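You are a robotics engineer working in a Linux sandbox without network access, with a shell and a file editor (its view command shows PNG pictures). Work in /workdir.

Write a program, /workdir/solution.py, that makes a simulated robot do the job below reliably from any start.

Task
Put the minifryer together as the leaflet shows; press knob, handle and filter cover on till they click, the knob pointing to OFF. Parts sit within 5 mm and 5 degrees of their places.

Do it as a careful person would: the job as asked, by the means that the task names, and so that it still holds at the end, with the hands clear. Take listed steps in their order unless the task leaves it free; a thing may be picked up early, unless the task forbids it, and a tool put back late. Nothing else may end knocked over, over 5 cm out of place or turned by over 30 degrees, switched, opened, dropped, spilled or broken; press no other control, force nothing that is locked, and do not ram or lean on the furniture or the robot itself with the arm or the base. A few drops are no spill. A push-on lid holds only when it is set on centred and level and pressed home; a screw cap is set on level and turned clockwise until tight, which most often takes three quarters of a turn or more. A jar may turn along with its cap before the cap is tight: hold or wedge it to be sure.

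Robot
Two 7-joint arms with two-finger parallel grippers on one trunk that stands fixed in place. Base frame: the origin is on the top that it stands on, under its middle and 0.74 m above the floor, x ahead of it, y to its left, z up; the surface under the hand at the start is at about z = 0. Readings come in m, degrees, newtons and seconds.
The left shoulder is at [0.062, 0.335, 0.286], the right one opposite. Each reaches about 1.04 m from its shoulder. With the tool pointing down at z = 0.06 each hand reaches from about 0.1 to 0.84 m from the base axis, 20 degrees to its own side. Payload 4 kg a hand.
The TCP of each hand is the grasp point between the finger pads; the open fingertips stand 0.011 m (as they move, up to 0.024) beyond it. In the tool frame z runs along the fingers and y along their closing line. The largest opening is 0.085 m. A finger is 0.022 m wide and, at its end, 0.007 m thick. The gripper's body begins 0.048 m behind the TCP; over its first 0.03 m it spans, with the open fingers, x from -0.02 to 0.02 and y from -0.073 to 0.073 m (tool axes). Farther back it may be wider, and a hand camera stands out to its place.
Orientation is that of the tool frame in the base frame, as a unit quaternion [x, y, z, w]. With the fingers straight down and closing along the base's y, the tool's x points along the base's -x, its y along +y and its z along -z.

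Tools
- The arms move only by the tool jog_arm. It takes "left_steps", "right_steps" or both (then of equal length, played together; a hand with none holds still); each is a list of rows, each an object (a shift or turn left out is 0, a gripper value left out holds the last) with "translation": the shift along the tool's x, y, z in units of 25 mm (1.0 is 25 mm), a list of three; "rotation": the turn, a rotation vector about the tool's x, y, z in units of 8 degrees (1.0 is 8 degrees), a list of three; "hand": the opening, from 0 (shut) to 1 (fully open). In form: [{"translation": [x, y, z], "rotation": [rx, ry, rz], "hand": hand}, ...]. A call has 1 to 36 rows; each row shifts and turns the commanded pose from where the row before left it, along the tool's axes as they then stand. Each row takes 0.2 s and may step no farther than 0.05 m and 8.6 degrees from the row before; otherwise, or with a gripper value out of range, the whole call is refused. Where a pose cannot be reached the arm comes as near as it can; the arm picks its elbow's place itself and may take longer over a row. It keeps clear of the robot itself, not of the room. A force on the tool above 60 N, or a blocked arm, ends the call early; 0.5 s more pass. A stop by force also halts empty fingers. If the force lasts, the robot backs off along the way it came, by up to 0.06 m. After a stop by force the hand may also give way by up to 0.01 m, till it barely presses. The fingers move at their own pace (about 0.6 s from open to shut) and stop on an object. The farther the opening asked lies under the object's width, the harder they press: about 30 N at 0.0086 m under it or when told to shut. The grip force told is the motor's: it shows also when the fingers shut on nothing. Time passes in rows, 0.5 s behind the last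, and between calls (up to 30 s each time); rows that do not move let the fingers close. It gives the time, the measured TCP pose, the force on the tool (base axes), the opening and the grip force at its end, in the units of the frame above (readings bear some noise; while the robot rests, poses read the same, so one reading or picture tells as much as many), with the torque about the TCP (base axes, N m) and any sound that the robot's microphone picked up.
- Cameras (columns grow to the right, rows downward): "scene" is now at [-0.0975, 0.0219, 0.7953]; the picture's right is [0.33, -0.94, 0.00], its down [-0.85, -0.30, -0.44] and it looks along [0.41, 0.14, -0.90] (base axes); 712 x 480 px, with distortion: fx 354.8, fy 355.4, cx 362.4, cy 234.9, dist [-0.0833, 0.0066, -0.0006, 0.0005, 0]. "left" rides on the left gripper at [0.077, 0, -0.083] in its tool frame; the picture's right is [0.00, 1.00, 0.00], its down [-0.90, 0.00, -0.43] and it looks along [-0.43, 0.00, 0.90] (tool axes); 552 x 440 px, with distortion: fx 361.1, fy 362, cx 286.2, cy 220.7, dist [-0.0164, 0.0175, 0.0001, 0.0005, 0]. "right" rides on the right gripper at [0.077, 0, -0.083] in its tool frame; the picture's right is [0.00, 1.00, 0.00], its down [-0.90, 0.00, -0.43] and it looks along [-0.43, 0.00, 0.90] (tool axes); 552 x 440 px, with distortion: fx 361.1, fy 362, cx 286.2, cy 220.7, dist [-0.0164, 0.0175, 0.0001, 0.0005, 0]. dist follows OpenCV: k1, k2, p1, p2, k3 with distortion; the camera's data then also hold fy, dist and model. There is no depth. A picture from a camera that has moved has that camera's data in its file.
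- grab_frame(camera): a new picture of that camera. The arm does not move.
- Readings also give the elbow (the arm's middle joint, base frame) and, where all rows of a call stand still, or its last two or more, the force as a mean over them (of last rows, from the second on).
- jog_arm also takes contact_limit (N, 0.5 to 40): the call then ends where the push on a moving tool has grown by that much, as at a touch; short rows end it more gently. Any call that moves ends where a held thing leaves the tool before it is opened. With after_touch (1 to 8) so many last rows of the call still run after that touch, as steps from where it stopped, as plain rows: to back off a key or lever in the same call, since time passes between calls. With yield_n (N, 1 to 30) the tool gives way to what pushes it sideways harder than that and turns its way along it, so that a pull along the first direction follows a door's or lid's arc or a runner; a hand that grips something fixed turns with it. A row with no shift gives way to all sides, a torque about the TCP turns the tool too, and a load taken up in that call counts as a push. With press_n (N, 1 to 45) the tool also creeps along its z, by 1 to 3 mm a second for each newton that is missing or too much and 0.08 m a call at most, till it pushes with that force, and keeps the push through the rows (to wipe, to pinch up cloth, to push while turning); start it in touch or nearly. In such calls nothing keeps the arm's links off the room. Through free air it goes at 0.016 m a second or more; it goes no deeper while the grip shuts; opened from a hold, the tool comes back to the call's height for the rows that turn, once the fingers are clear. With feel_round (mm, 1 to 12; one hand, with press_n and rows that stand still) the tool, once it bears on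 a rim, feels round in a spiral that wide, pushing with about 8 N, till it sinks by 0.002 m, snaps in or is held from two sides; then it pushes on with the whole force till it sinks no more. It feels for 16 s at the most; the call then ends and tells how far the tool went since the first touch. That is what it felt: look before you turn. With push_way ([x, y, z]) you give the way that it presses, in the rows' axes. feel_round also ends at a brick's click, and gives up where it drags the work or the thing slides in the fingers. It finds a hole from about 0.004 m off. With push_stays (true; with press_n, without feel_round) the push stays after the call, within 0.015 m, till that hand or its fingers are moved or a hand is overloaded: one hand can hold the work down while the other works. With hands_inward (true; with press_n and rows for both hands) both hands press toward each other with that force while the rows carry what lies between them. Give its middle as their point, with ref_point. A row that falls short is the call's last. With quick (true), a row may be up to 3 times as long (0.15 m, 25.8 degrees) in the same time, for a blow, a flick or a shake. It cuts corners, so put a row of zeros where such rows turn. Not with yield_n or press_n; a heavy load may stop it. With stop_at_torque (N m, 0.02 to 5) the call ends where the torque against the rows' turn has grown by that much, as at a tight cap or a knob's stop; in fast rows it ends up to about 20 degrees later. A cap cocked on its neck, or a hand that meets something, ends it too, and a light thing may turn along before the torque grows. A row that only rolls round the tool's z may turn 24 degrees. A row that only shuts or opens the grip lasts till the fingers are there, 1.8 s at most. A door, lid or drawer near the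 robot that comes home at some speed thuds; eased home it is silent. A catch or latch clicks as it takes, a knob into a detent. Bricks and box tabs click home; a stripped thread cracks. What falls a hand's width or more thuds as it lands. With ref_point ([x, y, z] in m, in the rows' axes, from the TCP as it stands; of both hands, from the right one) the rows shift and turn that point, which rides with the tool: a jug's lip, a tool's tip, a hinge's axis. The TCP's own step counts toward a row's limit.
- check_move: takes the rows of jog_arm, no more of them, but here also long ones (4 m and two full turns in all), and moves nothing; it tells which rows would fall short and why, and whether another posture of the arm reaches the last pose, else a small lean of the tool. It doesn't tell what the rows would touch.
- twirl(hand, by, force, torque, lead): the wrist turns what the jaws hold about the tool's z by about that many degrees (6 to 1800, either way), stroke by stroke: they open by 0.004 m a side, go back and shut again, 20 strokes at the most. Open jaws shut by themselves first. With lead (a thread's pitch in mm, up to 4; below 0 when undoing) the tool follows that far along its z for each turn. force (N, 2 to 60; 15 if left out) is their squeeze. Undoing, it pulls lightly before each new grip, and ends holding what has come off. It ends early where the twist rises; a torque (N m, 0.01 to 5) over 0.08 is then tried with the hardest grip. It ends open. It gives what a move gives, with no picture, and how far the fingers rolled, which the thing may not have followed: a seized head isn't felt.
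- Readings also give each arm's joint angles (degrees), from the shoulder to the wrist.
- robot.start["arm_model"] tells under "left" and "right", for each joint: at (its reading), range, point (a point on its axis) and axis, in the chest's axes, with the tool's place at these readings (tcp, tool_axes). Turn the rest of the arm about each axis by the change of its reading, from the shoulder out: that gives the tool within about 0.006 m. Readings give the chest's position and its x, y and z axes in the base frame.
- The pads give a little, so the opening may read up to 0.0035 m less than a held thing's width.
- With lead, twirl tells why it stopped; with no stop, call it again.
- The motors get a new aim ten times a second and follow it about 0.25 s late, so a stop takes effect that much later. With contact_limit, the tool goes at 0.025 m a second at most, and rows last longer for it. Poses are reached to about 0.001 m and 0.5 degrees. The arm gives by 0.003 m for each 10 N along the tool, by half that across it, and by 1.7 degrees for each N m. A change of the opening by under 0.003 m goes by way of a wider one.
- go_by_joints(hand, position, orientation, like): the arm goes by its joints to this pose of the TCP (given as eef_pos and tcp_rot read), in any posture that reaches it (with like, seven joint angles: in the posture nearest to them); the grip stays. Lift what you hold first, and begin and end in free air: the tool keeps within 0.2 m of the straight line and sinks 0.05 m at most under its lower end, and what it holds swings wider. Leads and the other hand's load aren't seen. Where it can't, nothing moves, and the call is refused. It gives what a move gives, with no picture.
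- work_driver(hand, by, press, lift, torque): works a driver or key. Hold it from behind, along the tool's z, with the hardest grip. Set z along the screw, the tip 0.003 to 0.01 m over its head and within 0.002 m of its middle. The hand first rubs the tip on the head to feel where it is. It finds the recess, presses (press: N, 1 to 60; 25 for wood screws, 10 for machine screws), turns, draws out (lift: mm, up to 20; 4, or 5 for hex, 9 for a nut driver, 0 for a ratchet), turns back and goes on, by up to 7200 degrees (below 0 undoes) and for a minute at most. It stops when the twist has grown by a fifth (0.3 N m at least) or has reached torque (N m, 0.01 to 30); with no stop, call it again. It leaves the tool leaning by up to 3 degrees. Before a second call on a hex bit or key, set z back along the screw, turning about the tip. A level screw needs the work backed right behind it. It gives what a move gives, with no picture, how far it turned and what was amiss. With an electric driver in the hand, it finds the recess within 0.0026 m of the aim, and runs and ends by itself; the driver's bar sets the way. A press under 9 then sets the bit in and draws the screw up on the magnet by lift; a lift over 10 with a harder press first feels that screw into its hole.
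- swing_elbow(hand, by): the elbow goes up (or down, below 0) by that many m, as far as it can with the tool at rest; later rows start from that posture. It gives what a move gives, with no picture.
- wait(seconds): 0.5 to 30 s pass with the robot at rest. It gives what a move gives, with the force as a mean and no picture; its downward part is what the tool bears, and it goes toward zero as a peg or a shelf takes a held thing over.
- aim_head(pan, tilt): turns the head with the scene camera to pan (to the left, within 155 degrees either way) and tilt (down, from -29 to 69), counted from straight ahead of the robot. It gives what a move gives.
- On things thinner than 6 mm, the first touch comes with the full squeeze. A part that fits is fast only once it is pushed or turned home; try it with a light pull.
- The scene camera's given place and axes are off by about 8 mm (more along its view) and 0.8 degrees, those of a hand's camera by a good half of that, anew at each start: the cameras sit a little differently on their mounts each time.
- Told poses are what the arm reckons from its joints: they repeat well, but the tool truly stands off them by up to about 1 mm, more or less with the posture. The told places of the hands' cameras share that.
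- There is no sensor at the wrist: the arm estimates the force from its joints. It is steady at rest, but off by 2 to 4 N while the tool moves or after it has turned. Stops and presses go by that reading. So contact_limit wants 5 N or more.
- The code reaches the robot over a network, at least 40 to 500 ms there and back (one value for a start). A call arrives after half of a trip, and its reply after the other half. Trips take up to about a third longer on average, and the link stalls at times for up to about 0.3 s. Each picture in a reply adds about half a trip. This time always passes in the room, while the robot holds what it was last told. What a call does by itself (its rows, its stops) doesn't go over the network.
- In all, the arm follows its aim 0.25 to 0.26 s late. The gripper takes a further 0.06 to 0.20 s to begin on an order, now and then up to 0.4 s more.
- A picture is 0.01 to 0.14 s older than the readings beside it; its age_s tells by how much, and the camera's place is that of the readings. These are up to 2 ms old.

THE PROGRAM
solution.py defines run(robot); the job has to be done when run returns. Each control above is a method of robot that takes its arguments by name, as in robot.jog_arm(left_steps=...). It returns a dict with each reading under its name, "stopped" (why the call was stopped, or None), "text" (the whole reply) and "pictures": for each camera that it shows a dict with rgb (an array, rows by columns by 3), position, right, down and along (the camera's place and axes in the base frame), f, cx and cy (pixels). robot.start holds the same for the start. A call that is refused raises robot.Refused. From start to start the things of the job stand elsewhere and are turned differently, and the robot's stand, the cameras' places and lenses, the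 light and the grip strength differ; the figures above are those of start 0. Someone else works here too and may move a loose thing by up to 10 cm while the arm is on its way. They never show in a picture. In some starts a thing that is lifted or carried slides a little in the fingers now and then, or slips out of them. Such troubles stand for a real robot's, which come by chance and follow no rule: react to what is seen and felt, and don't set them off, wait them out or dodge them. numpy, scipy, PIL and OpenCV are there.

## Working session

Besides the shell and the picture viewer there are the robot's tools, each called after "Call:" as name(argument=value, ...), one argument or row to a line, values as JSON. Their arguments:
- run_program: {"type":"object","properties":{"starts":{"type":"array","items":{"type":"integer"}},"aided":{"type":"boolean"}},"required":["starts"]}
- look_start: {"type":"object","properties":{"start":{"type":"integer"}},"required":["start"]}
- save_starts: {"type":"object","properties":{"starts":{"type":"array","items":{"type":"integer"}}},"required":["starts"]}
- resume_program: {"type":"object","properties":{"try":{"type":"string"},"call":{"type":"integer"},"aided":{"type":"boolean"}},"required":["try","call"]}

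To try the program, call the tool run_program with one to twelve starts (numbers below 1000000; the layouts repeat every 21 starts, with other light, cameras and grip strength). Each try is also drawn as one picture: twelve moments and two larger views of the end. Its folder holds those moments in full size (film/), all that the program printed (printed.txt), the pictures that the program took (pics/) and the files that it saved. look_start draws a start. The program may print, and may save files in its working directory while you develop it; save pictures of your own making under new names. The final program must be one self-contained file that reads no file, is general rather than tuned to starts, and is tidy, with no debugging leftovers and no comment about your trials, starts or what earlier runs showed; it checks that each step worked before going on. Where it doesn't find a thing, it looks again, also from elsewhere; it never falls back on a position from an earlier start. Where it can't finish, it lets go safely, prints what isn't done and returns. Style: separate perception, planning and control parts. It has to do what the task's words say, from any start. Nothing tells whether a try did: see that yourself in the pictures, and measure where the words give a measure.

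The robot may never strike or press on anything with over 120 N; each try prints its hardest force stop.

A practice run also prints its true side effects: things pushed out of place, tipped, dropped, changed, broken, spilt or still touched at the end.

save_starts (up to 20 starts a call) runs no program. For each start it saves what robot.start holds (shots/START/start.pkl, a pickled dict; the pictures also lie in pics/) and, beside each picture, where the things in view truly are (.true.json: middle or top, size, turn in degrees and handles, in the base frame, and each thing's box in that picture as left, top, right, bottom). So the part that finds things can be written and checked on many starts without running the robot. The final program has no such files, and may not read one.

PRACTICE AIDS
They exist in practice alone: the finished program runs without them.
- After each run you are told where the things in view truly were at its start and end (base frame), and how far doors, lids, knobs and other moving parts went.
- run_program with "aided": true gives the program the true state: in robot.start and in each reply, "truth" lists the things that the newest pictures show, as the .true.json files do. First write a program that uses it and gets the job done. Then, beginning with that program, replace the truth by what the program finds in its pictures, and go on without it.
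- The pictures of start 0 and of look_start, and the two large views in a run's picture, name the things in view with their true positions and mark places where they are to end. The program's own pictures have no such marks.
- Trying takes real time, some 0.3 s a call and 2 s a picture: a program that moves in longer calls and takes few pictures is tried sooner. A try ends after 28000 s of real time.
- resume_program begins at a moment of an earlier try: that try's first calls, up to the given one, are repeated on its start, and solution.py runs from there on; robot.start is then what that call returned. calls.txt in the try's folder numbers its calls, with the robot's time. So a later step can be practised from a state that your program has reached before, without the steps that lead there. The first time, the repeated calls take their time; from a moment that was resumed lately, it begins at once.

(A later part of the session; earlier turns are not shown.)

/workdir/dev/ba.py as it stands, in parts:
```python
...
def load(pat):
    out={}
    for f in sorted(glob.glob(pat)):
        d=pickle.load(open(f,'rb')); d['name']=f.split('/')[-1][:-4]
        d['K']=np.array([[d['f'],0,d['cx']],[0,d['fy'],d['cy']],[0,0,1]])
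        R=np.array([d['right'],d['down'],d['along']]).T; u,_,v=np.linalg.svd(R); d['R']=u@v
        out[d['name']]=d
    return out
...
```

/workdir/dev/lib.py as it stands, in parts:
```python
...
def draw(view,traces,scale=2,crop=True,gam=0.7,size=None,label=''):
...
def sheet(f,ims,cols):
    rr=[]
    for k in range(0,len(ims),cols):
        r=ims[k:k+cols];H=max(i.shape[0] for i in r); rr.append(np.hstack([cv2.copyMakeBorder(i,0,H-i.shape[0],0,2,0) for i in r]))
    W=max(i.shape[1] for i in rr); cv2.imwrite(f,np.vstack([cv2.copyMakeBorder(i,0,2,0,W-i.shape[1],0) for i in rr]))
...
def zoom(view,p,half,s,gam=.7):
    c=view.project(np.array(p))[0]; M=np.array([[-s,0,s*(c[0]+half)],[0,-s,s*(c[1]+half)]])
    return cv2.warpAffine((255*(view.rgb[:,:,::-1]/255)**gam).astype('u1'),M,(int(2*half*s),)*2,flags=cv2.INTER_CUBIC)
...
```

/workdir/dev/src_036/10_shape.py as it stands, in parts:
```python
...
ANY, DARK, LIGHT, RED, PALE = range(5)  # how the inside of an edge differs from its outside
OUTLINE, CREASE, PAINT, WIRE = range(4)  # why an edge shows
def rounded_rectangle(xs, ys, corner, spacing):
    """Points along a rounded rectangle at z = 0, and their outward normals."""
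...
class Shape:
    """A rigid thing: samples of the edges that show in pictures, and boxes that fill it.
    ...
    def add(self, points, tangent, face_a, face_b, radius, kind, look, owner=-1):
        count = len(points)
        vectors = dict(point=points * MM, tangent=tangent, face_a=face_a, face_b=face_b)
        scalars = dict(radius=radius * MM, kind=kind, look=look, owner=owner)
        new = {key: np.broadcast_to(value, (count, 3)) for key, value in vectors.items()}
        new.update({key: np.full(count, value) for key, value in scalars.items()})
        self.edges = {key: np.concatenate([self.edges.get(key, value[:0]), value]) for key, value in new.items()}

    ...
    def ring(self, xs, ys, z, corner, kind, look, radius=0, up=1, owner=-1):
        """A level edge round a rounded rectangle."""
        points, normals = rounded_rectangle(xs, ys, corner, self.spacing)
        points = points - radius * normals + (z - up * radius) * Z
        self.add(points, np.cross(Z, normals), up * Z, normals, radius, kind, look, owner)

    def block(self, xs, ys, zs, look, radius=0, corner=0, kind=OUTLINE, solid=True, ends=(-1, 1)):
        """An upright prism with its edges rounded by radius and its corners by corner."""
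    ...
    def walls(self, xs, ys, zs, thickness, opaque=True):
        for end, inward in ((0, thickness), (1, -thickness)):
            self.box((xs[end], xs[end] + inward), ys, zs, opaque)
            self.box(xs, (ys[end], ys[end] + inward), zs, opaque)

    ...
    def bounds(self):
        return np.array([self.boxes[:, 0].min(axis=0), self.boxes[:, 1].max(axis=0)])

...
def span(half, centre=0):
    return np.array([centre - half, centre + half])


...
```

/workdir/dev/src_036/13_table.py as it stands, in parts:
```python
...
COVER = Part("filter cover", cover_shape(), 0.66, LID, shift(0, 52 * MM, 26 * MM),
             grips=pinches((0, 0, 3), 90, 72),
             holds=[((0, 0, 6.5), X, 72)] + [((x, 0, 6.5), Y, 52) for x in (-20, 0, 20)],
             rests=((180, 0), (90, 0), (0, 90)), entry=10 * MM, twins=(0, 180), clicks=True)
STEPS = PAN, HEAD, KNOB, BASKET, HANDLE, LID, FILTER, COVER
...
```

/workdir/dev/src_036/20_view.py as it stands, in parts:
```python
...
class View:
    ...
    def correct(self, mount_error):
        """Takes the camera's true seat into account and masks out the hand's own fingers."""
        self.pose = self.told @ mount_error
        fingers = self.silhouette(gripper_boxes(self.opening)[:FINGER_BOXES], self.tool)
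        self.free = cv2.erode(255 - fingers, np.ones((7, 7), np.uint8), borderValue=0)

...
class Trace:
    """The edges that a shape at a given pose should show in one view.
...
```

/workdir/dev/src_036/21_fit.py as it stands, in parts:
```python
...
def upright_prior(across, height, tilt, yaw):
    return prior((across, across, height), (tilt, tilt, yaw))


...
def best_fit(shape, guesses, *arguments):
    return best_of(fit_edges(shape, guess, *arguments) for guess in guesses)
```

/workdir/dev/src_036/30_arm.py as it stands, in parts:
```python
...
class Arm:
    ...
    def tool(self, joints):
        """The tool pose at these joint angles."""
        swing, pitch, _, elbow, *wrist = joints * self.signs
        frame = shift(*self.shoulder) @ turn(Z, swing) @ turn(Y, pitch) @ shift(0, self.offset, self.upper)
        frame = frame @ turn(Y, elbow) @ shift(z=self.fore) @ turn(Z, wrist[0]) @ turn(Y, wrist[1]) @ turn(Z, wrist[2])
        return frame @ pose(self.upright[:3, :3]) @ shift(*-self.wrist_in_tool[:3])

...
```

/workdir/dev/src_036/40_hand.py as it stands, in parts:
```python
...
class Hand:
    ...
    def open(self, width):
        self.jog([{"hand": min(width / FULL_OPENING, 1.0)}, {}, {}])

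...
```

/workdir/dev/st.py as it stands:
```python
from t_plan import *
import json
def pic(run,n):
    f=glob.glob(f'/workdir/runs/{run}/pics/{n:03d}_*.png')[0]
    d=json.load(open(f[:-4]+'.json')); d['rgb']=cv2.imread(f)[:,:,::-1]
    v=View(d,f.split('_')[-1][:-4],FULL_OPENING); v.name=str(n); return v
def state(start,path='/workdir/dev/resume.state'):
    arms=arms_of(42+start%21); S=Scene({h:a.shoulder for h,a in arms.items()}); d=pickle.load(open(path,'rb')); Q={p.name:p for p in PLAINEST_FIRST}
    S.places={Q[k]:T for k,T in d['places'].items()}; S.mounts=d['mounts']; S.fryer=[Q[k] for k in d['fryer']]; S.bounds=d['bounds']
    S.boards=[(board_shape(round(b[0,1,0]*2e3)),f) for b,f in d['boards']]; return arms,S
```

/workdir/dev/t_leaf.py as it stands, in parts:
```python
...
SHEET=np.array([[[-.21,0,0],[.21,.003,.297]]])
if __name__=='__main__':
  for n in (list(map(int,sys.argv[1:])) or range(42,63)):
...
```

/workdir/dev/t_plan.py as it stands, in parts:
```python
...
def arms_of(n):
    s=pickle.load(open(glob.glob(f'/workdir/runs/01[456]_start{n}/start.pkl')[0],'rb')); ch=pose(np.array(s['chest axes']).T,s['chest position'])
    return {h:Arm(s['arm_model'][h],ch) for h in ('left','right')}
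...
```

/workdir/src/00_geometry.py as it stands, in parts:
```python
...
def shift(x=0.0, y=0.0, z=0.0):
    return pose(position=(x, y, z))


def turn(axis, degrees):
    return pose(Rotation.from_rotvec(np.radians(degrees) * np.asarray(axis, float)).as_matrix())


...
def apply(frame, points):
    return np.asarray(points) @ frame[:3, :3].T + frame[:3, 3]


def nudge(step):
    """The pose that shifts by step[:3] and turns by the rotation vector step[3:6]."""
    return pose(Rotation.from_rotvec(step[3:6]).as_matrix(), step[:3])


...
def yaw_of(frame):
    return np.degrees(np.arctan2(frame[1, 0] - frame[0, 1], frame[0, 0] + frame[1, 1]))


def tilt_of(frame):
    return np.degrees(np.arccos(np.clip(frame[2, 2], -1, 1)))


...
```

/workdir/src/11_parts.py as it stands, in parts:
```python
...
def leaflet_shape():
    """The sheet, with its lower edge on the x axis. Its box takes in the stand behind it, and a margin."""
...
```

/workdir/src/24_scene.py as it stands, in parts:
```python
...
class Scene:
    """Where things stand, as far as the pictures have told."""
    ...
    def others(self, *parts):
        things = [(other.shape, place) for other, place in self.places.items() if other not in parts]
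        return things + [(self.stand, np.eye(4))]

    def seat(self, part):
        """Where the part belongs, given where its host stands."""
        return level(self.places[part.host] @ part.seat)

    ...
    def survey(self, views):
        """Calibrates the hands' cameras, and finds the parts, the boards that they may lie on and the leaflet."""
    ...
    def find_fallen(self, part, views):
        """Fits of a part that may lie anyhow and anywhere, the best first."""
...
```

View /tmp/s.png

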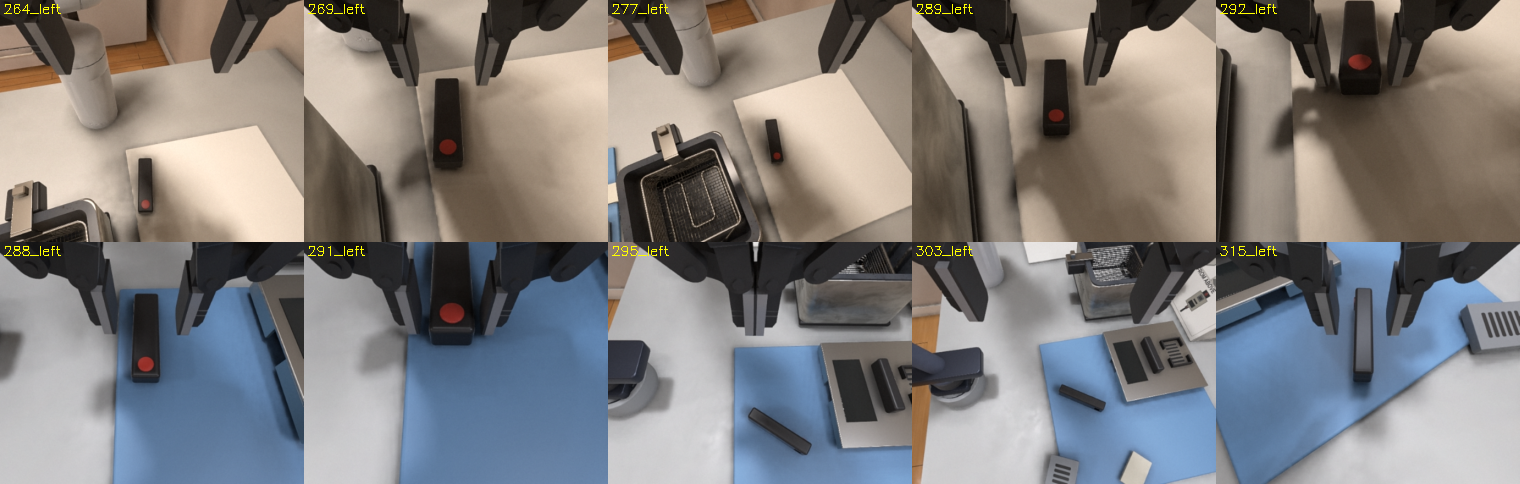

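Call:
run_program(
  starts=[145,146,147,148,149,150,151,152,153,154,156,157],
)

```text
start 145: the program ran to its end; ended at 802 s after 428 calls; force stops 0; side effects: none; picture: runs/040_start145/film.png
truly, at the start (base frame, m): minifryer housing middle [0.381, 0.236, 0.062], turned -88.0 degrees; oil pan middle [0.226, 0.493, 0.058], turned -34.0 degrees; control head middle [0.388, -0.325, 0.077], turned 50.0 degrees; small fry basket middle [0.421, 0.488, 0.06], turned 168.0 degrees; minifryer lid middle [0.336, -0.066, 0.034], turned -85.0 degrees; grease filter middle [0.166, 0.095, 0.009], turned -158.0 degrees; heat knob middle [0.281, 0.066, 0.019], turned -101.0 degrees; basket handle middle [0.164, 0.263, 0.009], turned -172.0 degrees; filter cover middle [0.167, -0.033, 0.011], turned -1.0 degrees; blue prep board middle [0.365, -0.071, 0.004], turned -90.0 degrees; minifryer leaflet middle [0.645, 0.234, 0.133], turned -90.0 degrees; white prep board middle [0.335, 0.538, 0.004], turned -102.0 degrees
truly, at the end (base frame, m): minifryer housing middle [0.381, 0.236, 0.062], turned -88.0 degrees; oil pan middle [0.376, 0.234, 0.071], turned -87.0 degrees; control head middle [0.415, 0.237, 0.105], turned -87.0 degrees; small fry basket middle [0.342, 0.236, 0.087], turned -87.0 degrees; minifryer lid middle [0.377, 0.235, 0.14], turned -88.0 degrees; heat knob middle [0.49, 0.24, 0.186], turned -89.0 degrees; basket handle middle [0.227, 0.23, 0.136], turned -87.0 degrees; filter cover middle [0.429, 0.237, 0.147], turned 92.0 degrees
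Trying again: the basket is not where it was

start 146: the program ran to its end; ended at 955 s after 584 calls; force stops 0; side effects: none; picture: runs/040_start146/film.png
truly, at the start (base frame, m): minifryer housing middle [0.246, 0.142, 0.062], turned -92.0 degrees; oil pan middle [0.276, 0.484, 0.058], turned -88.0 degrees; control head middle [0.518, -0.373, 0.082], turned 2.0 degrees; small fry basket middle [0.444, 0.404, 0.06], turned -178.0 degrees; minifryer lid middle [0.435, -0.101, 0.034], turned -90.0 degrees; grease filter middle [0.176, -0.221, 0.01], turned 153.0 degrees; heat knob middle [0.273, -0.038, 0.019], turned -126.0 degrees; basket handle middle [0.269, 0.341, 0.017], turned -39.0 degrees; filter cover middle [0.314, -0.408, 0.007], turned -101.0 degrees; minifryer leaflet middle [0.647, 0.12, 0.133], turned -89.0 degrees; blue prep board middle [0.365, -0.171, 0.004], turned -90.0 degrees
truly, at the end (base frame, m): minifryer housing middle [0.246, 0.142, 0.062], turned -92.0 degrees; oil pan middle [0.241, 0.143, 0.071], turned -91.0 degrees; control head middle [0.279, 0.141, 0.105], turned -92.0 degrees; small fry basket middle [0.208, 0.143, 0.086], turned -92.0 degrees; minifryer lid middle [0.241, 0.144, 0.14], turned -91.0 degrees; grease filter middle [0.293, 0.143, 0.145], turned 90.0 degrees; heat knob middle [0.354, 0.138, 0.187], turned -92.0 degrees; basket handle middle [0.092, 0.147, 0.136], turned -92.0 degrees; filter cover middle [0.293, 0.143, 0.147], turned -92.0 degrees

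start 147: the program ran to its end; ended at 1082 s after 501 calls; force stops 0; side effects: none; picture: runs/040_start147/film.png
truly, at the start (base frame, m): minifryer housing middle [0.4, 0.184, 0.062], turned -90.0 degrees; oil pan middle [0.183, 0.585, 0.058], turned 7.0 degrees; control head middle [0.561, -0.297, 0.084], turned 98.0 degrees; small fry basket middle [0.439, 0.491, 0.06], turned -175.0 degrees; minifryer lid middle [0.435, -0.051, 0.034], turned -90.0 degrees; grease filter middle [0.178, 0.018, 0.01], turned 14.0 degrees; heat knob middle [0.131, -0.146, 0.011], turned 107.0 degrees; basket handle middle [0.22, 0.214, 0.009], turned 25.0 degrees; filter cover middle [0.251, -0.292, 0.013], turned -170.0 degrees; minifryer leaflet middle [0.65, 0.193, 0.133], turned -89.0 degrees; blue prep board middle [0.365, -0.121, 0.004], turned -90.0 degrees
truly, at the end (base frame, m): minifryer housing middle [0.4, 0.184, 0.062], turned -90.0 degrees; oil pan middle [0.395, 0.182, 0.071], turned -90.0 degrees; control head middle [0.434, 0.183, 0.105], turned -90.0 degrees; small fry basket middle [0.362, 0.186, 0.086], turned -90.0 degrees; minifryer lid middle [0.395, 0.183, 0.141], turned -90.0 degrees; heat knob middle [0.508, 0.183, 0.187], turned -91.0 degrees; basket handle middle [0.246, 0.186, 0.136], turned -90.0 degrees; filter cover middle [0.447, 0.183, 0.147], turned -90.0 degrees
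Trying again: the left arm was stopped: stopped in row 9 (left hand): the held thing left the tool; the commanded pose is now the measured one

start 148: the program ran to its end; ended at 837 s after 447 calls; force stops 0; side effects: none; picture: runs/040_start148/film.png
truly, at the start (base frame, m): minifryer housing middle [0.362, 0.024, 0.062], turned -92.0 degrees; oil pan middle [0.231, 0.364, 0.058], turned 89.0 degrees; control head middle [0.187, -0.482, 0.082], turned -78.0 degrees; small fry basket middle [0.432, 0.309, 0.06], turned -172.0 degrees; minifryer lid middle [0.404, -0.191, 0.034], turned -86.0 degrees; grease filter middle [0.149, -0.207, 0.01], turned 148.0 degrees; heat knob middle [0.481, -0.507, 0.011], turned -12.0 degrees; basket handle middle [0.253, 0.19, 0.017], turned 114.0 degrees; filter cover middle [0.254, -0.223, 0.015], turned 133.0 degrees; minifryer leaflet middle [0.647, 0.028, 0.133], turned -91.0 degrees; blue prep board middle [0.34, -0.266, 0.004], turned -86.0 degrees
truly, at the end (base frame, m): minifryer housing middle [0.362, 0.024, 0.062], turned -92.0 degrees; oil pan middle [0.358, 0.024, 0.071], turned 88.0 degrees; control head middle [0.396, 0.023, 0.105], turned -92.0 degrees; small fry basket middle [0.325, 0.024, 0.086], turned -93.0 degrees; minifryer lid middle [0.357, 0.024, 0.141], turned -92.0 degrees; heat knob middle [0.47, 0.02, 0.187], turned -92.0 degrees; basket handle middle [0.209, 0.031, 0.136], turned -93.0 degrees; filter cover middle [0.409, 0.022, 0.147], turned -93.0 degrees
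Trying again: the left arm was stopped: stopped in row 14 (left hand): the held thing left the tool; the commanded pose is now the measured one

start 149: the program ran to its end; ended at 889 s after 441 calls; force stops 0; side effects: none; picture: runs/040_start149/film.png
truly, at the start (base frame, m): minifryer housing middle [0.382, 0.205, 0.062], turned -87.0 degrees; oil pan middle [0.206, 0.584, 0.058], turned 67.0 degrees; control head middle [0.52, -0.298, 0.082], turned 9.0 degrees; small fry basket middle [0.435, 0.539, 0.06], turned 8.0 degrees; minifryer lid middle [0.374, -0.042, 0.034], turned 158.0 degrees; grease filter middle [0.115, 0.014, 0.005], turned -90.0 degrees; heat knob middle [0.267, -0.221, 0.019], turned -120.0 degrees; basket handle middle [0.16, 0.262, 0.009], turned -42.0 degrees; filter cover middle [0.187, -0.087, 0.013], turned 32.0 degrees; blue prep board middle [0.365, -0.071, 0.004], turned -90.0 degrees; minifryer leaflet middle [0.65, 0.36, 0.133], turned -90.0 degrees
truly, at the end (base frame, m): minifryer housing middle [0.382, 0.205, 0.062], turned -87.0 degrees; oil pan middle [0.378, 0.204, 0.071], turned 93.0 degrees; control head middle [0.415, 0.207, 0.105], turned -87.0 degrees; small fry basket middle [0.344, 0.203, 0.086], turned -87.0 degrees; minifryer lid middle [0.377, 0.204, 0.14], turned -87.0 degrees; heat knob middle [0.49, 0.211, 0.187], turned -87.0 degrees; basket handle middle [0.229, 0.197, 0.136], turned -87.0 degrees; filter cover middle [0.429, 0.207, 0.147], turned 93.0 degrees
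Trying again: the handle is not where it was

start 150: the program ran to its end; ended at 860 s after 442 calls; force stops 0; side effects: none; picture: runs/040_start150/film.png
truly, at the start (base frame, m): minifryer housing middle [0.4, 0.234, 0.062], turned -90.0 degrees; oil pan middle [0.184, 0.552, 0.057], turned -146.0 degrees; control head middle [0.438, -0.285, 0.086], turned 143.0 degrees; small fry basket middle [0.46, 0.493, 0.06], turned -180.0 degrees; minifryer lid middle [0.424, -0.052, 0.034], turned -93.0 degrees; grease filter middle [0.241, -0.062, 0.013], turned 107.0 degrees; heat knob middle [0.264, -0.147, 0.019], turned -88.0 degrees; basket handle middle [0.187, 0.384, 0.016], turned 118.0 degrees; filter cover middle [0.179, 0.129, 0.007], turned 142.0 degrees; blue prep board middle [0.35, -0.118, 0.004], turned -93.0 degrees; minifryer leaflet middle [0.649, 0.206, 0.133], turned -90.0 degrees
truly, at the end (base frame, m): minifryer housing middle [0.4, 0.235, 0.062], turned -90.0 degrees; oil pan middle [0.396, 0.233, 0.071], turned -90.0 degrees; control head middle [0.434, 0.234, 0.105], turned -90.0 degrees; small fry basket middle [0.364, 0.234, 0.086], turned -90.0 degrees; minifryer lid middle [0.395, 0.234, 0.141], turned -90.0 degrees; grease filter middle [0.447, 0.234, 0.145], turned -90.0 degrees; heat knob middle [0.508, 0.234, 0.187], turned -91.0 degrees; basket handle middle [0.248, 0.234, 0.136], turned -90.0 degrees; filter cover middle [0.447, 0.234, 0.147], turned 90.0 degrees
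Trying again: the fingers missed the filter

start 151: the program ran to its end; ended at 733 s after 391 calls; force stops 0; side effects: none; picture: runs/040_start151/film.png
truly, at the start (base frame, m): minifryer housing middle [0.195, 0.13, 0.062], turned 86.0 degrees; oil pan middle [0.2, 0.507, 0.058], turned 97.0 degrees; control head middle [0.461, -0.311, 0.085], turned -78.0 degrees; small fry basket middle [0.384, 0.371, 0.06], turned -177.0 degrees; minifryer lid middle [0.435, -0.101, 0.034], turned -90.0 degrees; grease filter middle [0.191, -0.218, 0.011], turned 98.0 degrees; heat knob middle [0.266, -0.245, 0.019], turned 160.0 degrees; basket handle middle [0.394, 0.141, 0.009], turned 178.0 degrees; filter cover middle [0.232, -0.071, 0.015], turned -36.0 degrees; minifryer leaflet middle [0.648, 0.125, 0.133], turned -89.0 degrees; blue prep board middle [0.365, -0.171, 0.004], turned -90.0 degrees
truly, at the end (base frame, m): minifryer housing middle [0.195, 0.13, 0.062], turned 86.0 degrees; control head middle [0.162, 0.132, 0.105], turned 86.0 degrees; small fry basket middle [0.231, 0.126, 0.086], turned 87.0 degrees; minifryer lid middle [0.198, 0.128, 0.14], turned 86.0 degrees; heat knob middle [0.087, 0.138, 0.187], turned 86.0 degrees; basket handle middle [0.347, 0.118, 0.136], turned 86.0 degrees; filter cover middle [0.146, 0.132, 0.147], turned 86.0 degrees

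start 152: the program ran to its end; ended at 912 s after 464 calls; force stops 0; side effects: none; picture: runs/040_start152/film.png
truly, at the start (base frame, m): minifryer housing middle [0.311, 0.213, 0.062], turned -94.0 degrees; oil pan middle [0.203, 0.561, 0.058], turned 78.0 degrees; control head middle [0.497, -0.24, 0.085], turned -32.0 degrees; small fry basket middle [0.454, 0.575, 0.06], turned 50.0 degrees; minifryer lid middle [0.435, -0.001, 0.034], turned -90.0 degrees; grease filter middle [0.215, 0.03, 0.013], turned 34.0 degrees; heat knob middle [0.169, -0.3, 0.011], turned 152.0 degrees; basket handle middle [0.187, 0.419, 0.016], turned 108.0 degrees; filter cover middle [0.163, -0.182, 0.011], turned 161.0 degrees; blue prep board middle [0.365, -0.071, 0.004], turned -90.0 degrees; minifryer leaflet middle [0.645, 0.234, 0.133], turned -90.0 degrees
truly, at the end (base frame, m): minifryer housing middle [0.311, 0.213, 0.062], turned -94.0 degrees; oil pan middle [0.306, 0.213, 0.071], turned 86.0 degrees; control head middle [0.344, 0.211, 0.105], turned -94.0 degrees; small fry basket middle [0.272, 0.215, 0.086], turned -94.0 degrees; minifryer lid middle [0.307, 0.213, 0.14], turned -94.0 degrees; heat knob middle [0.418, 0.206, 0.187], turned -94.0 degrees; basket handle middle [0.157, 0.223, 0.136], turned -94.0 degrees; filter cover middle [0.359, 0.21, 0.147], turned -94.0 degrees
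Trying again: the basket is not where it was

start 153: the program ran to its end; ended at 753 s after 389 calls; force stops 0; side effects: none; picture: runs/040_start153/film.png
truly, at the start (base frame, m): minifryer housing middle [0.39, 0.231, 0.062], turned -96.0 degrees; oil pan middle [0.262, 0.681, 0.058], turned 96.0 degrees; control head middle [0.61, -0.216, 0.082], turned 101.0 degrees; small fry basket middle [0.437, 0.49, 0.06], turned 173.0 degrees; minifryer lid middle [0.435, -0.001, 0.034], turned -90.0 degrees; grease filter middle [0.112, 0.043, 0.005], turned -66.0 degrees; heat knob middle [0.31, -0.019, 0.019], turned -25.0 degrees; basket handle middle [0.226, 0.466, 0.017], turned -173.0 degrees; filter cover middle [0.319, -0.189, 0.015], turned 149.0 degrees; blue prep board middle [0.365, -0.071, 0.004], turned -90.0 degrees; minifryer leaflet middle [0.653, 0.218, 0.133], turned -90.0 degrees
truly, at the end (base frame, m): minifryer housing middle [0.39, 0.231, 0.062], turned -96.0 degrees; oil pan middle [0.386, 0.231, 0.071], turned 84.0 degrees; control head middle [0.423, 0.228, 0.105], turned -96.0 degrees; small fry basket middle [0.353, 0.234, 0.086], turned -96.0 degrees; minifryer lid middle [0.385, 0.231, 0.14], turned -96.0 degrees; heat knob middle [0.498, 0.22, 0.187], turned -97.0 degrees; basket handle middle [0.238, 0.246, 0.136], turned -96.0 degrees; filter cover middle [0.437, 0.226, 0.147], turned -96.0 degrees

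start 154: the program ran to its end; ended at 1116 s after 583 calls; force stops 0; side effects: none; picture: runs/040_start154/film.png
truly, at the start (base frame, m): minifryer housing middle [0.392, 0.118, 0.062], turned -95.0 degrees; oil pan middle [0.239, 0.54, 0.058], turned 109.0 degrees; control head middle [0.489, -0.317, 0.085], turned 12.0 degrees; small fry basket middle [0.447, 0.386, 0.06], turned -176.0 degrees; minifryer lid middle [0.435, -0.101, 0.034], turned -90.0 degrees; grease filter middle [0.29, -0.041, 0.013], turned 164.0 degrees; heat knob middle [0.355, -0.331, 0.019], turned 97.0 degrees; basket handle middle [0.202, 0.34, 0.017], turned 168.0 degrees; filter cover middle [0.159, 0.043, 0.007], turned 163.0 degrees; blue prep board middle [0.365, -0.171, 0.004], turned -90.0 degrees; minifryer leaflet middle [0.65, 0.145, 0.133], turned -90.0 degrees
truly, at the end (base frame, m): minifryer housing middle [0.395, 0.117, 0.062], turned -95.0 degrees; oil pan middle [0.39, 0.116, 0.071], turned 86.0 degrees; control head middle [0.428, 0.114, 0.105], turned -95.0 degrees; small fry basket middle [0.357, 0.12, 0.086], turned -95.0 degrees; minifryer lid middle [0.391, 0.117, 0.14], turned -95.0 degrees; heat knob middle [0.503, 0.108, 0.187], turned -96.0 degrees; basket handle middle [0.241, 0.129, 0.136], turned -95.0 degrees; filter cover middle [0.443, 0.113, 0.147], turned 86.0 degrees
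Trying again: the left arm was stopped: stopped in row 9 (left hand): the held thing left the tool; the commanded pose is now the measured one
Trying again: the knob would not go home

start 156: the program ran to its end; ended at 1964 s after 784 calls; force stops 0; side effects: none; picture: runs/040_start156/film.png
truly, at the start (base frame, m): minifryer housing middle [0.385, 0.242, 0.062], turned -87.0 degrees; oil pan middle [0.224, 0.658, 0.058], turned -47.0 degrees; control head middle [0.429, -0.219, 0.085], turned 55.0 degrees; small fry basket middle [0.442, 0.498, 0.06], turned -177.0 degrees; minifryer lid middle [0.403, 0.008, 0.034], turned -88.0 degrees; grease filter middle [0.232, 0.087, 0.013], turned 48.0 degrees; heat knob middle [0.183, -0.173, 0.019], turned -93.0 degrees; basket handle middle [0.209, 0.349, 0.015], turned -2.0 degrees; filter cover middle [0.138, -0.089, 0.011], turned -79.0 degrees; blue prep board middle [0.336, -0.064, 0.004], turned -88.0 degrees; minifryer leaflet middle [0.643, 0.265, 0.133], turned -90.0 degrees
truly, at the end (base frame, m): minifryer housing middle [0.385, 0.241, 0.062], turned -87.0 degrees; oil pan middle [0.381, 0.24, 0.071], turned -87.0 degrees; control head middle [0.42, 0.243, 0.106], turned -87.0 degrees; small fry basket middle [0.346, 0.239, 0.087], turned -87.0 degrees; minifryer lid middle [0.38, 0.242, 0.14], turned -87.0 degrees; grease filter middle [0.431, 0.244, 0.145], turned -86.0 degrees; heat knob middle [0.496, 0.247, 0.186], turned -87.0 degrees; basket handle middle [0.23, 0.233, 0.136], turned -87.0 degrees; filter cover middle [0.304, 0.069, 0.015], turned 20.0 degrees
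Trying again: the left arm was stopped: stopped in row 14 (left hand): the held thing left the tool; the commanded pose is now the measured one
Trying again: the left arm was stopped: stopped in row 19 (left hand): the held thing left the tool; the commanded pose is now the measured one
Trying again: the left arm was stopped: stopped in row 15 (left hand): the held thing left the tool; the commanded pose is now the measured one
Giving up: the filter cover is not to be seen
Not done: the filter cover is not in its place

start 157: the program ran to its end; ended at 1000 s after 508 calls; force stops 0; side effects: none; picture: runs/040_start157/film.png
truly, at the start (base frame, m): minifryer housing middle [0.385, -0.164, 0.062], turned -97.0 degrees; oil pan middle [0.27, 0.191, 0.058], turned -89.0 degrees; control head middle [0.406, -0.569, 0.085], turned 86.0 degrees; small fry basket middle [0.469, 0.195, 0.06], turned 159.0 degrees; minifryer lid middle [0.435, -0.401, 0.034], turned -90.0 degrees; grease filter middle [0.186, -0.259, 0.005], turned -177.0 degrees; heat knob middle [0.117, -0.667, 0.011], turned 107.0 degrees; basket handle middle [0.384, 0.008, 0.017], turned 33.0 degrees; filter cover middle [0.222, -0.409, 0.015], turned 138.0 degrees; blue prep board middle [0.365, -0.471, 0.004], turned -90.0 degrees; minifryer leaflet middle [0.645, -0.166, 0.133], turned -90.0 degrees; white prep board middle [0.341, 0.137, 0.004], turned -89.0 degrees
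truly, at the end (base frame, m): minifryer housing middle [0.385, -0.164, 0.062], turned -97.0 degrees; oil pan middle [0.382, -0.163, 0.071], turned 84.0 degrees; control head middle [0.418, -0.168, 0.105], turned -97.0 degrees; small fry basket middle [0.348, -0.16, 0.086], turned -97.0 degrees; minifryer lid middle [0.381, -0.163, 0.14], turned -97.0 degrees; grease filter middle [0.432, -0.169, 0.145], turned -97.0 degrees; heat knob middle [0.492, -0.177, 0.187], turned -97.0 degrees; basket handle middle [0.233, -0.147, 0.136], turned -97.0 degrees; filter cover middle [0.432, -0.169, 0.147], turned -96.0 degrees
Trying again: the pan is not where it was
Trying again: the right arm was stopped: stopped in row 20 (right hand): the held thing left the tool; the commanded pose is now the measured one
Trying again: the right arm was stopped: stopped in row 22 (right hand): the held thing left the tool; the commanded pose is now the measured one
```

```bash
cd /workdir; cd dev; cat > t_seq.py <<'E'
from st import *
run,a,b=sys.argv[1],int(sys.argv[2]),int(sys.argv[3]); s=''
for f in sorted(glob.glob(f'/workdir/runs/{run}/pics/*.png'))[3:]:
    n=int(f.split('/')[-1].split('_')[0])
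    if a<=n<=b: v=pic(run,n); s+='%d%s(%d %d %d) '%(n,v.hand[0],*(v.tool[:3,3]*1000))
print(run,s)
E
python t_seq.py 040_start156 520 720; python t_seq.py 040_start150 390 500
```

```text
040_start156 521l(135 -88 23) 525l(135 -88 245) 533l(301 -81 339) 536l(396 -46 339) 540l(393 -6 339) 543l(282 -46 339) 546l(359 300 419) 549l(479 320 399) 552l(359 250 419) 556l(329 150 419) 559l(399 100 399) 563r(361 -299 420) 566r(480 -320 400) 569r(360 -250 420) 572r(330 -150 420) 576r(400 -100 400) 580l(299 300 399) 583l(419 320 379) 586l(299 250 399) 590l(269 150 399) 593l(339 100 379) 597r(300 -300 400) 600r(420 -320 380) 603r(300 -250 400) 606r(270 -150 400) 609r(340 -100 380) 614l(340 259 449) 617l(459 280 429) 620l(339 210 449) 623l(309 109 449) 627l(379 59 429) 631r(340 -260 450) 634r(460 -280 430) 637r(340 -210 450) 640r(310 -110 450) 643r(380 -60 430) 648l(359 300 419) 651l(479 320 399) 654l(359 250 419) 657l(329 150 419) 660l(399 100 399) 664r(360 -300 420) 667r(480 -319 400) 670r(360 -249 420) 673r(330 -150 420) 677r(400 -100 400) 681l(299 300 399) 684l(420 319 379) 687l(299 249 399) 690l(269 150 399) 694l(339 100 379) 698r(300 -300 400) 701r(420 -320 380) 704r(301 -250 400) 707r(270 -149 400) 710r(340 -100 380) 715l(339 260 449) 718l(459 280 429) 
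040_start150 391l(448 233 199) 395l(447 232 179) 403l(446 233 249) 407l(501 232 339) 410l(474 185 339) 414l(448 232 309) 419l(447 237 251) 427l(353 198 339) 430l(430 134 339) 435r(169 116 310) 440r(169 118 89) 443r(175 126 19) 447r(177 127 246) 450r(443 234 243) 453r(442 233 195) 456r(442 233 175) 465r(431 233 250) 469r(376 208 332) 472r(401 252 341) 475r(231 253 340) 478r(240 199 340) 481r(379 190 330) 484r(387 240 338) 
```

View /workdir/runs/040_start156/film.png

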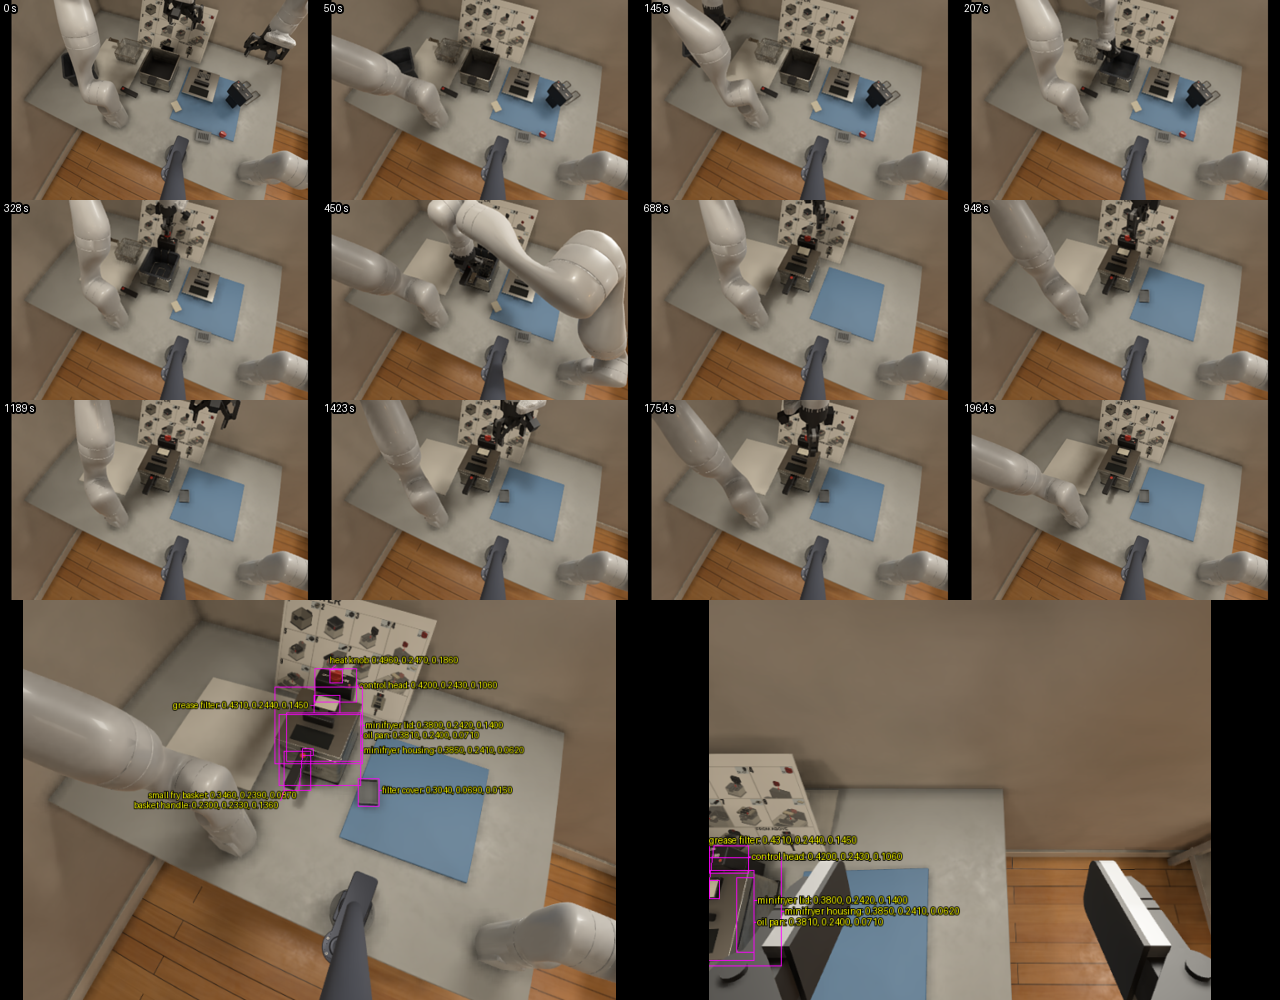

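```bash
cd /workdir/dev; cat > plain.py <<'E'
# scene of a plain run, from its survey pictures (cached)
from st import *
def plain_scene(run,k):
    path=f'/tmp/{run}.state'; start=int(run.split('start')[1])
    if not os.path.exists(path):
        ns=sorted(int(f.split('/')[-1].split('_')[0]) for f in glob.glob(f'/workdir/runs/{run}/pics/*.png'))[3:13]
        S=Scene({h:a.shoulder for h,a in arms_of(42+start%21).items()}); S.survey([pic(run,n) for n in ns])
        pickle.dump(dict(places={p.name:T for p,T in S.places.items()},mounts=S.mounts,fryer=[p.name for p in S.fryer],boards=[(s.boxes,f) for s,f in S.boards],bounds=S.bounds,leaflet=[f for _,f in S.leaflet]),open(path,'wb'))
    arms,S=state(start,path); S.leaflet=[(leaflet_shape(),f) for f in pickle.load(open(path,'rb'))['leaflet']]
    for p in STEPS[:k]: S.places[p]=S.seat(p); S.fryer.append(p)
    return arms,S
def views(run,S,ns):
    V=[pic(run,n) for n in ns]
    for v in V: v.correct(nudge(S.mounts[v.hand]))
    return V
def tell(p,F): return ['%.2f/%.1f %s t%.0f y%.0f'%(f.score,f.cover,apply(f.frame,p.shape.bounds.mean(axis=0)).round(3),tilt_of(f.frame),yaw_of(f.frame)) for f in F]
E
cat > tmp.py <<'E'
from plain import *
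run='040_start156'; arms,S=plain_scene(run,7)
V=views(run,S,(533,536,540,543)); print(tell(COVER,S.find_fallen(COVER,V)[:4]))
V=views(run,S,(533,536,540,543,556,590))
G=[shift(.304,.069,.021)@turn(Z,a)@turn(X,180) for a in (20,-20)]
f=best_fit(COVER.shape,G,V,upright_prior(3,1,2,5),S.others(COVER)); print(tell(COVER,[f]))
T=[Trace(v,COVER.shape,f.frame,S.others(COVER)) for v in V]
c=apply(f.frame,COVER.shape.bounds.mean(axis=0))
sheet('/tmp/s.png',[draw(v,[t],size=250) for v,t in zip(V,T)]+[zoom(v,c,42,3) for v in V],6)
E
python tmp.py
```

```text
['0.68/4.0 [0.303 0.069 0.014] t175 y-130', '0.67/4.0 [0.303 0.069 0.014] t175 y53', '0.67/4.0 [0.303 0.069 0.014] t175 y49', '0.67/4.0 [0.303 0.069 0.014] t175 y-125']
['0.63/5.9 [0.303 0.07  0.013] t177 y44']
```

View /tmp/s.png

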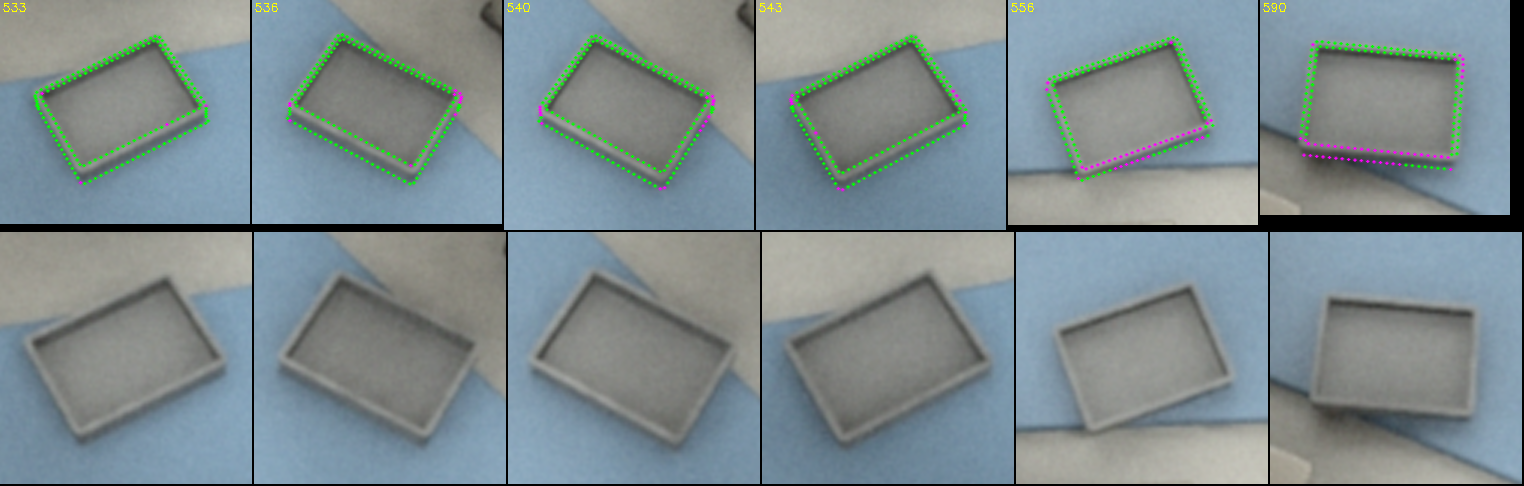

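```bash
cd /workdir/dev; cat > tmp.py <<'E'
from plain import *
# aided runs with a cover that is not upright
for d in sorted(glob.glob('/workdir/runs/0[23]*_start*/v')):
    L=[]
    for f in sorted(glob.glob(d+'/[0-9]*.pkl')):
        x=pickle.load(open(f,'rb'))
        for t in x.get('truth') or []:
            if t['name']=='filter cover' and t['tilt']>60 and t['centre'][2]<.05: L.append((int(f[-7:-4]),t['tilt'],t['centre']))
    if L: print(d.split('/')[-2],[l[0] for l in L][:14],L[0][1:],L[-1][1:])
E
python tmp.py
```

```text
025_start47 [40, 41, 42, 43, 44, 45] (180, [0.361, -0.391, 0.007]) (180, [0.361, -0.391, 0.007])
035_start100 [168, 169, 170, 171, 172, 173, 174, 175, 176, 177, 178, 179, 180, 181] (90, [0.383, 0.146, 0.036]) (90, [0.383, 0.146, 0.036])
```

```bash
cd /workdir/dev; cat > t_cover.py <<'E'
from plain import *
import lib
def aided(run,ns):
    S=lib.state(run,ns[-1]); S.leaflet=[]; return S,[lib.pic(run,n,S) for n in ns]
CASES=[]
run='040_start156'; arms,S=plain_scene(run,7)
CASES.append(('156near',S,views(run,S,(533,536,540,543)),[shift(.304,.069,.021)@turn(Z,20)@turn(X,180)]))
CASES.append(('156far',S,views(run,S,(552,556,559,572,576)),CASES[0][3]))
S,V=aided('025_start47',(40,41,42)); CASES.append(('47',S,V,[shift(.361,-.391,.013)@turn(Z,a)@turn(X,180) for a in range(0,180,15)]))
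arms,S=plain_scene(run,0); ns=sorted(int(f.split('/')[-1].split('_')[0]) for f in glob.glob(f'/workdir/runs/{run}/pics/*.png'))[3:13]
CASES.append(('upright',S,views(run,S,ns),[S.places[COVER]]))
def variant(wall=2.4,look=DARK,corner=3.0,kind=OUTLINE,floor=None,rim=False,z0=0):
    shape = Shape(3); top = 13.0
    shape.block(span(36.0), span(26.0), (11, top), ANY, kind=CREASE, ends=(1,))
    shape.block(span(36.0), span(26.0), (z0, 11), ANY, corner=corner, kind=kind, ends=(-1,), solid=floor is None)
    if look is not None: shape.ring(span(36-wall), span(26-wall), z0, 0, PAINT, look, up=-1)
    if rim:
        p,n=rounded_rectangle(span(36-wall), span(26-wall),0,3); shape.add(p+z0*Z,np.cross(Z,n),-Z,-n,0,CREASE,ANY)
    if floor is not None:
        shape.walls(span(35.5),span(25.5),(z0+.5,11),1.5)
        shape.ring(span(36-wall), span(26-wall), floor, 0, PAINT, LIGHT, up=-1)
    for slot in range(-5, 6, 2): shape.ring(span(2.6, slot * 4.2), span(14.4), top + 0.7, 2, PAINT, DARK)
    return shape
if __name__=='__main__':
  for kw in eval(sys.argv[1]):
    sh=variant(**kw) if kw is not None else COVER.shape; line=''
    for name,S,V,G in CASES:
        f=best_fit(sh,G,V,upright_prior(3,3,5,5),S.others(COVER)); line+=' %s %.2f t%.0f z%.1f'%(name,f.score,tilt_of(f.frame),f.frame[2,3]*1e3)
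    print(line,kw)
E
python t_cover.py "[{},dict(corner=0),dict(corner=0,wall=3),dict(corner=0,wall=2),dict(corner=0,look=ANY),dict(corner=0,kind=CREASE),dict(corner=0,kind=CREASE,wall=3),dict(corner=0,kind=CREASE,look=None),dict(corner=0,kind=CREASE,floor=10.5),dict(corner=0,kind=CREASE,floor=10.5,wall=3),dict(corner=0,kind=CREASE,floor=9,wall=3),dict(corner=0,kind=CREASE,floor=10.5,wall=3,z0=-1),dict(corner=0,kind=CREASE,floor=10.5,wall=3,z0=1),dict(corner=0,kind=CREASE,floor=10.5,wall=3.5)]"
```

```text
 156near 0.68 t175 z21.0 156far 0.62 t178 z18.6 47 0.70 t178 z12.2 upright 0.83 t7 z2.8 {}
 156near 0.67 t176 z20.5 156far 0.61 t178 z18.7 47 0.71 t179 z12.1 upright 0.82 t7 z2.8 {'corner': 0}
 156near 0.64 t178 z21.4 156far 0.59 t178 z19.1 47 0.63 t178 z13.5 upright 0.82 t7 z2.8 {'corner': 0, 'wall': 3}
 156near 0.67 t175 z19.7 156far 0.62 t178 z18.0 47 0.74 t177 z11.2 upright 0.82 t7 z2.8 {'corner': 0, 'wall': 2}
 156near 0.64 t171 z18.2 156far 0.62 t176 z17.1 47 0.66 t171 z11.7 upright 0.82 t7 z2.8 {'corner': 0, 'look': 0}
 156near 0.67 t178 z20.1 156far 0.65 t178 z18.4 47 0.73 t179 z11.9 upright 0.82 t7 z2.8 {'corner': 0, 'kind': 1}
 156near 0.66 t179 z21.6 156far 0.63 t178 z18.6 47 0.66 t178 z13.4 upright 0.82 t7 z2.8 {'corner': 0, 'kind': 1, 'wall': 3}
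 156near 0.73 t178 z15.1 156far 0.71 t179 z16.1 47 0.77 t178 z6.7 upright 0.82 t7 z2.8 {'corner': 0, 'kind': 1, 'look': None}
 156near 0.69 t179 z18.9 156far 0.63 t179 z17.9 47 0.70 t180 z12.0 upright 0.82 t7 z2.8 {'corner': 0, 'kind': 1, 'floor': 10.5}
 156near 0.69 t179 z20.7 156far 0.61 t179 z18.4 47 0.66 t179 z13.2 upright 0.82 t7 z2.8 {'corner': 0, 'kind': 1, 'floor': 10.5, 'wall': 3}
 156near 0.68 t180 z19.5 156far 0.60 t179 z18.0 47 0.65 t179 z12.5 upright 0.82 t7 z2.8 {'corner': 0, 'kind': 1, 'floor': 9, 'wall': 3}
 156near 0.69 t178 z20.2 156far 0.62 t179 z17.9 47 0.66 t178 z12.3 upright 0.83 t7 z2.9 {'corner': 0, 'kind': 1, 'floor': 10.5, 'wall': 3, 'z0': -1}
 156near 0.68 t180 z21.1 156far 0.60 t179 z19.0 47 0.65 t179 z13.9 upright 0.81 t7 z2.8 {'corner': 0, 'kind': 1, 'floor': 10.5, 'wall': 3, 'z0': 1}
 156near 0.64 t178 z21.5 156far 0.58 t179 z18.8 47 0.61 t177 z14.0 upright 0.82 t7 z2.8 {'corner': 0, 'kind': 1, 'floor': 10.5, 'wall': 3.5}
```

```bash
cd /workdir/dev; cat > tmp.py <<'E'
from t_cover import *
def show(name,S,V,true):
    S.places.pop(COVER,None); F=S.find_fallen(COVER,V)
    far=[f for f in F if np.linalg.norm(apply(f.frame,COVER.shape.bounds.mean(axis=0))[:2]-true)>.02]
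    near=[f for f in F if not any(f is g for g in far)]
    print(name,'TRUE',tell(COVER,near[:1]),'UP',tell(COVER,[f for f in far if tilt_of(f.frame)<30][:1]),'OTHER',tell(COVER,[f for f in far if tilt_of(f.frame)>=30][:2]),flush=True)
run='040_start156'; arms,S=plain_scene(run,7)
for ns in ((533,536),(540,543),(533,536,540,543),(546,549,552,556,559,563,566,569,572,576),(580,583,586,590,593,597,600,603,606,609)):
    show(ns[0],S,views(run,S,ns),(.304,.069))
S,V=aided('025_start47',(40,41)); show(47,S,V,(.361,-.391))
for ns in ((168,169),(170,171),range(168,180)):
    S,V=aided('035_start100',list(ns)); show(100,S,V,(.383,.146))
E
python tmp.py
```

```text
533 TRUE ['0.68/2.0 [0.303 0.069 0.014] t176 y45'] UP ['0.38/0.9 [0.423 0.238 0.158] t12 y-76'] OTHER ['0.63/1.1 [0.687 0.116 0.028] t103 y26', '0.60/1.2 [0.674 0.108 0.037] t103 y-62']
540 TRUE ['0.66/2.0 [0.303 0.069 0.014] t175 y69'] UP ['0.53/0.3 [0.439 0.25  0.137] t7 y-91'] OTHER ['0.52/0.9 [0.31  0.233 0.184] t103 y94', '0.49/0.7 [0.65  0.093 0.05 ] t86 y85']
533 TRUE ['0.68/4.0 [0.303 0.069 0.014] t175 y-130'] UP ['0.46/0.6 [0.437 0.257 0.139] t7 y-83'] OTHER ['0.58/1.8 [0.691 0.12  0.021] t103 y22', '0.50/2.2 [0.671 0.113 0.017] t103 y23']
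546 TRUE ['0.64/5.2 [0.303 0.069 0.012] t178 y102'] UP ['0.50/1.1 [0.438 0.252 0.138] t4 y-88'] OTHER ['0.49/2.0 [ 0.328 -0.754  0.041] t89 y-10', '0.48/2.0 [ 0.299 -0.825  0.042] t85 y-35']
580 TRUE ['0.63/5.5 [0.303 0.069 0.012] t180 y-3'] UP ['0.51/1.2 [0.438 0.247 0.139] t6 y-88'] OTHER ['0.72/1.0 [ 0.524 -0.738  0.04 ] t89 y-169', '0.68/1.0 [ 0.536 -0.771  0.033] t92 y127']
47 TRUE ['0.69/2.0 [ 0.36  -0.39   0.007] t180 y-147'] UP ['0.29/1.3 [ 0.361 -0.653  0.004] t6 y-4'] OTHER ['0.68/1.0 [-0.051 -0.613  0.034] t90 y-160', '0.53/1.0 [ 0.565 -0.48   0.046] t95 y168']
100 TRUE ['0.49/1.5 [0.384 0.14  0.043] t90 y79'] UP ['0.57/0.4 [0.437 0.25  0.139] t6 y-85'] OTHER ['0.74/0.9 [0.669 0.049 0.035] t82 y105', '0.72/1.0 [0.669 0.05  0.025] t83 y-168']
100 TRUE ['0.32/0.5 [0.382 0.126 0.047] t97 y20'] UP ['0.24/2.0 [0.576 0.075 0.003] t5 y-91'] OTHER ['0.46/1.0 [0.441 0.159 0.049] t93 y-166', '0.44/1.5 [0.735 0.046 0.019] t95 y67']
100 TRUE ['0.32/2.5 [0.389 0.135 0.054] t84 y99'] UP ['0.46/1.5 [0.437 0.254 0.14 ] t5 y-86'] OTHER ['0.55/2.0 [ 0.326 -0.756  0.034] t89 y163', '0.54/2.0 [ 0.325 -0.756  0.031] t93 y-4']
```

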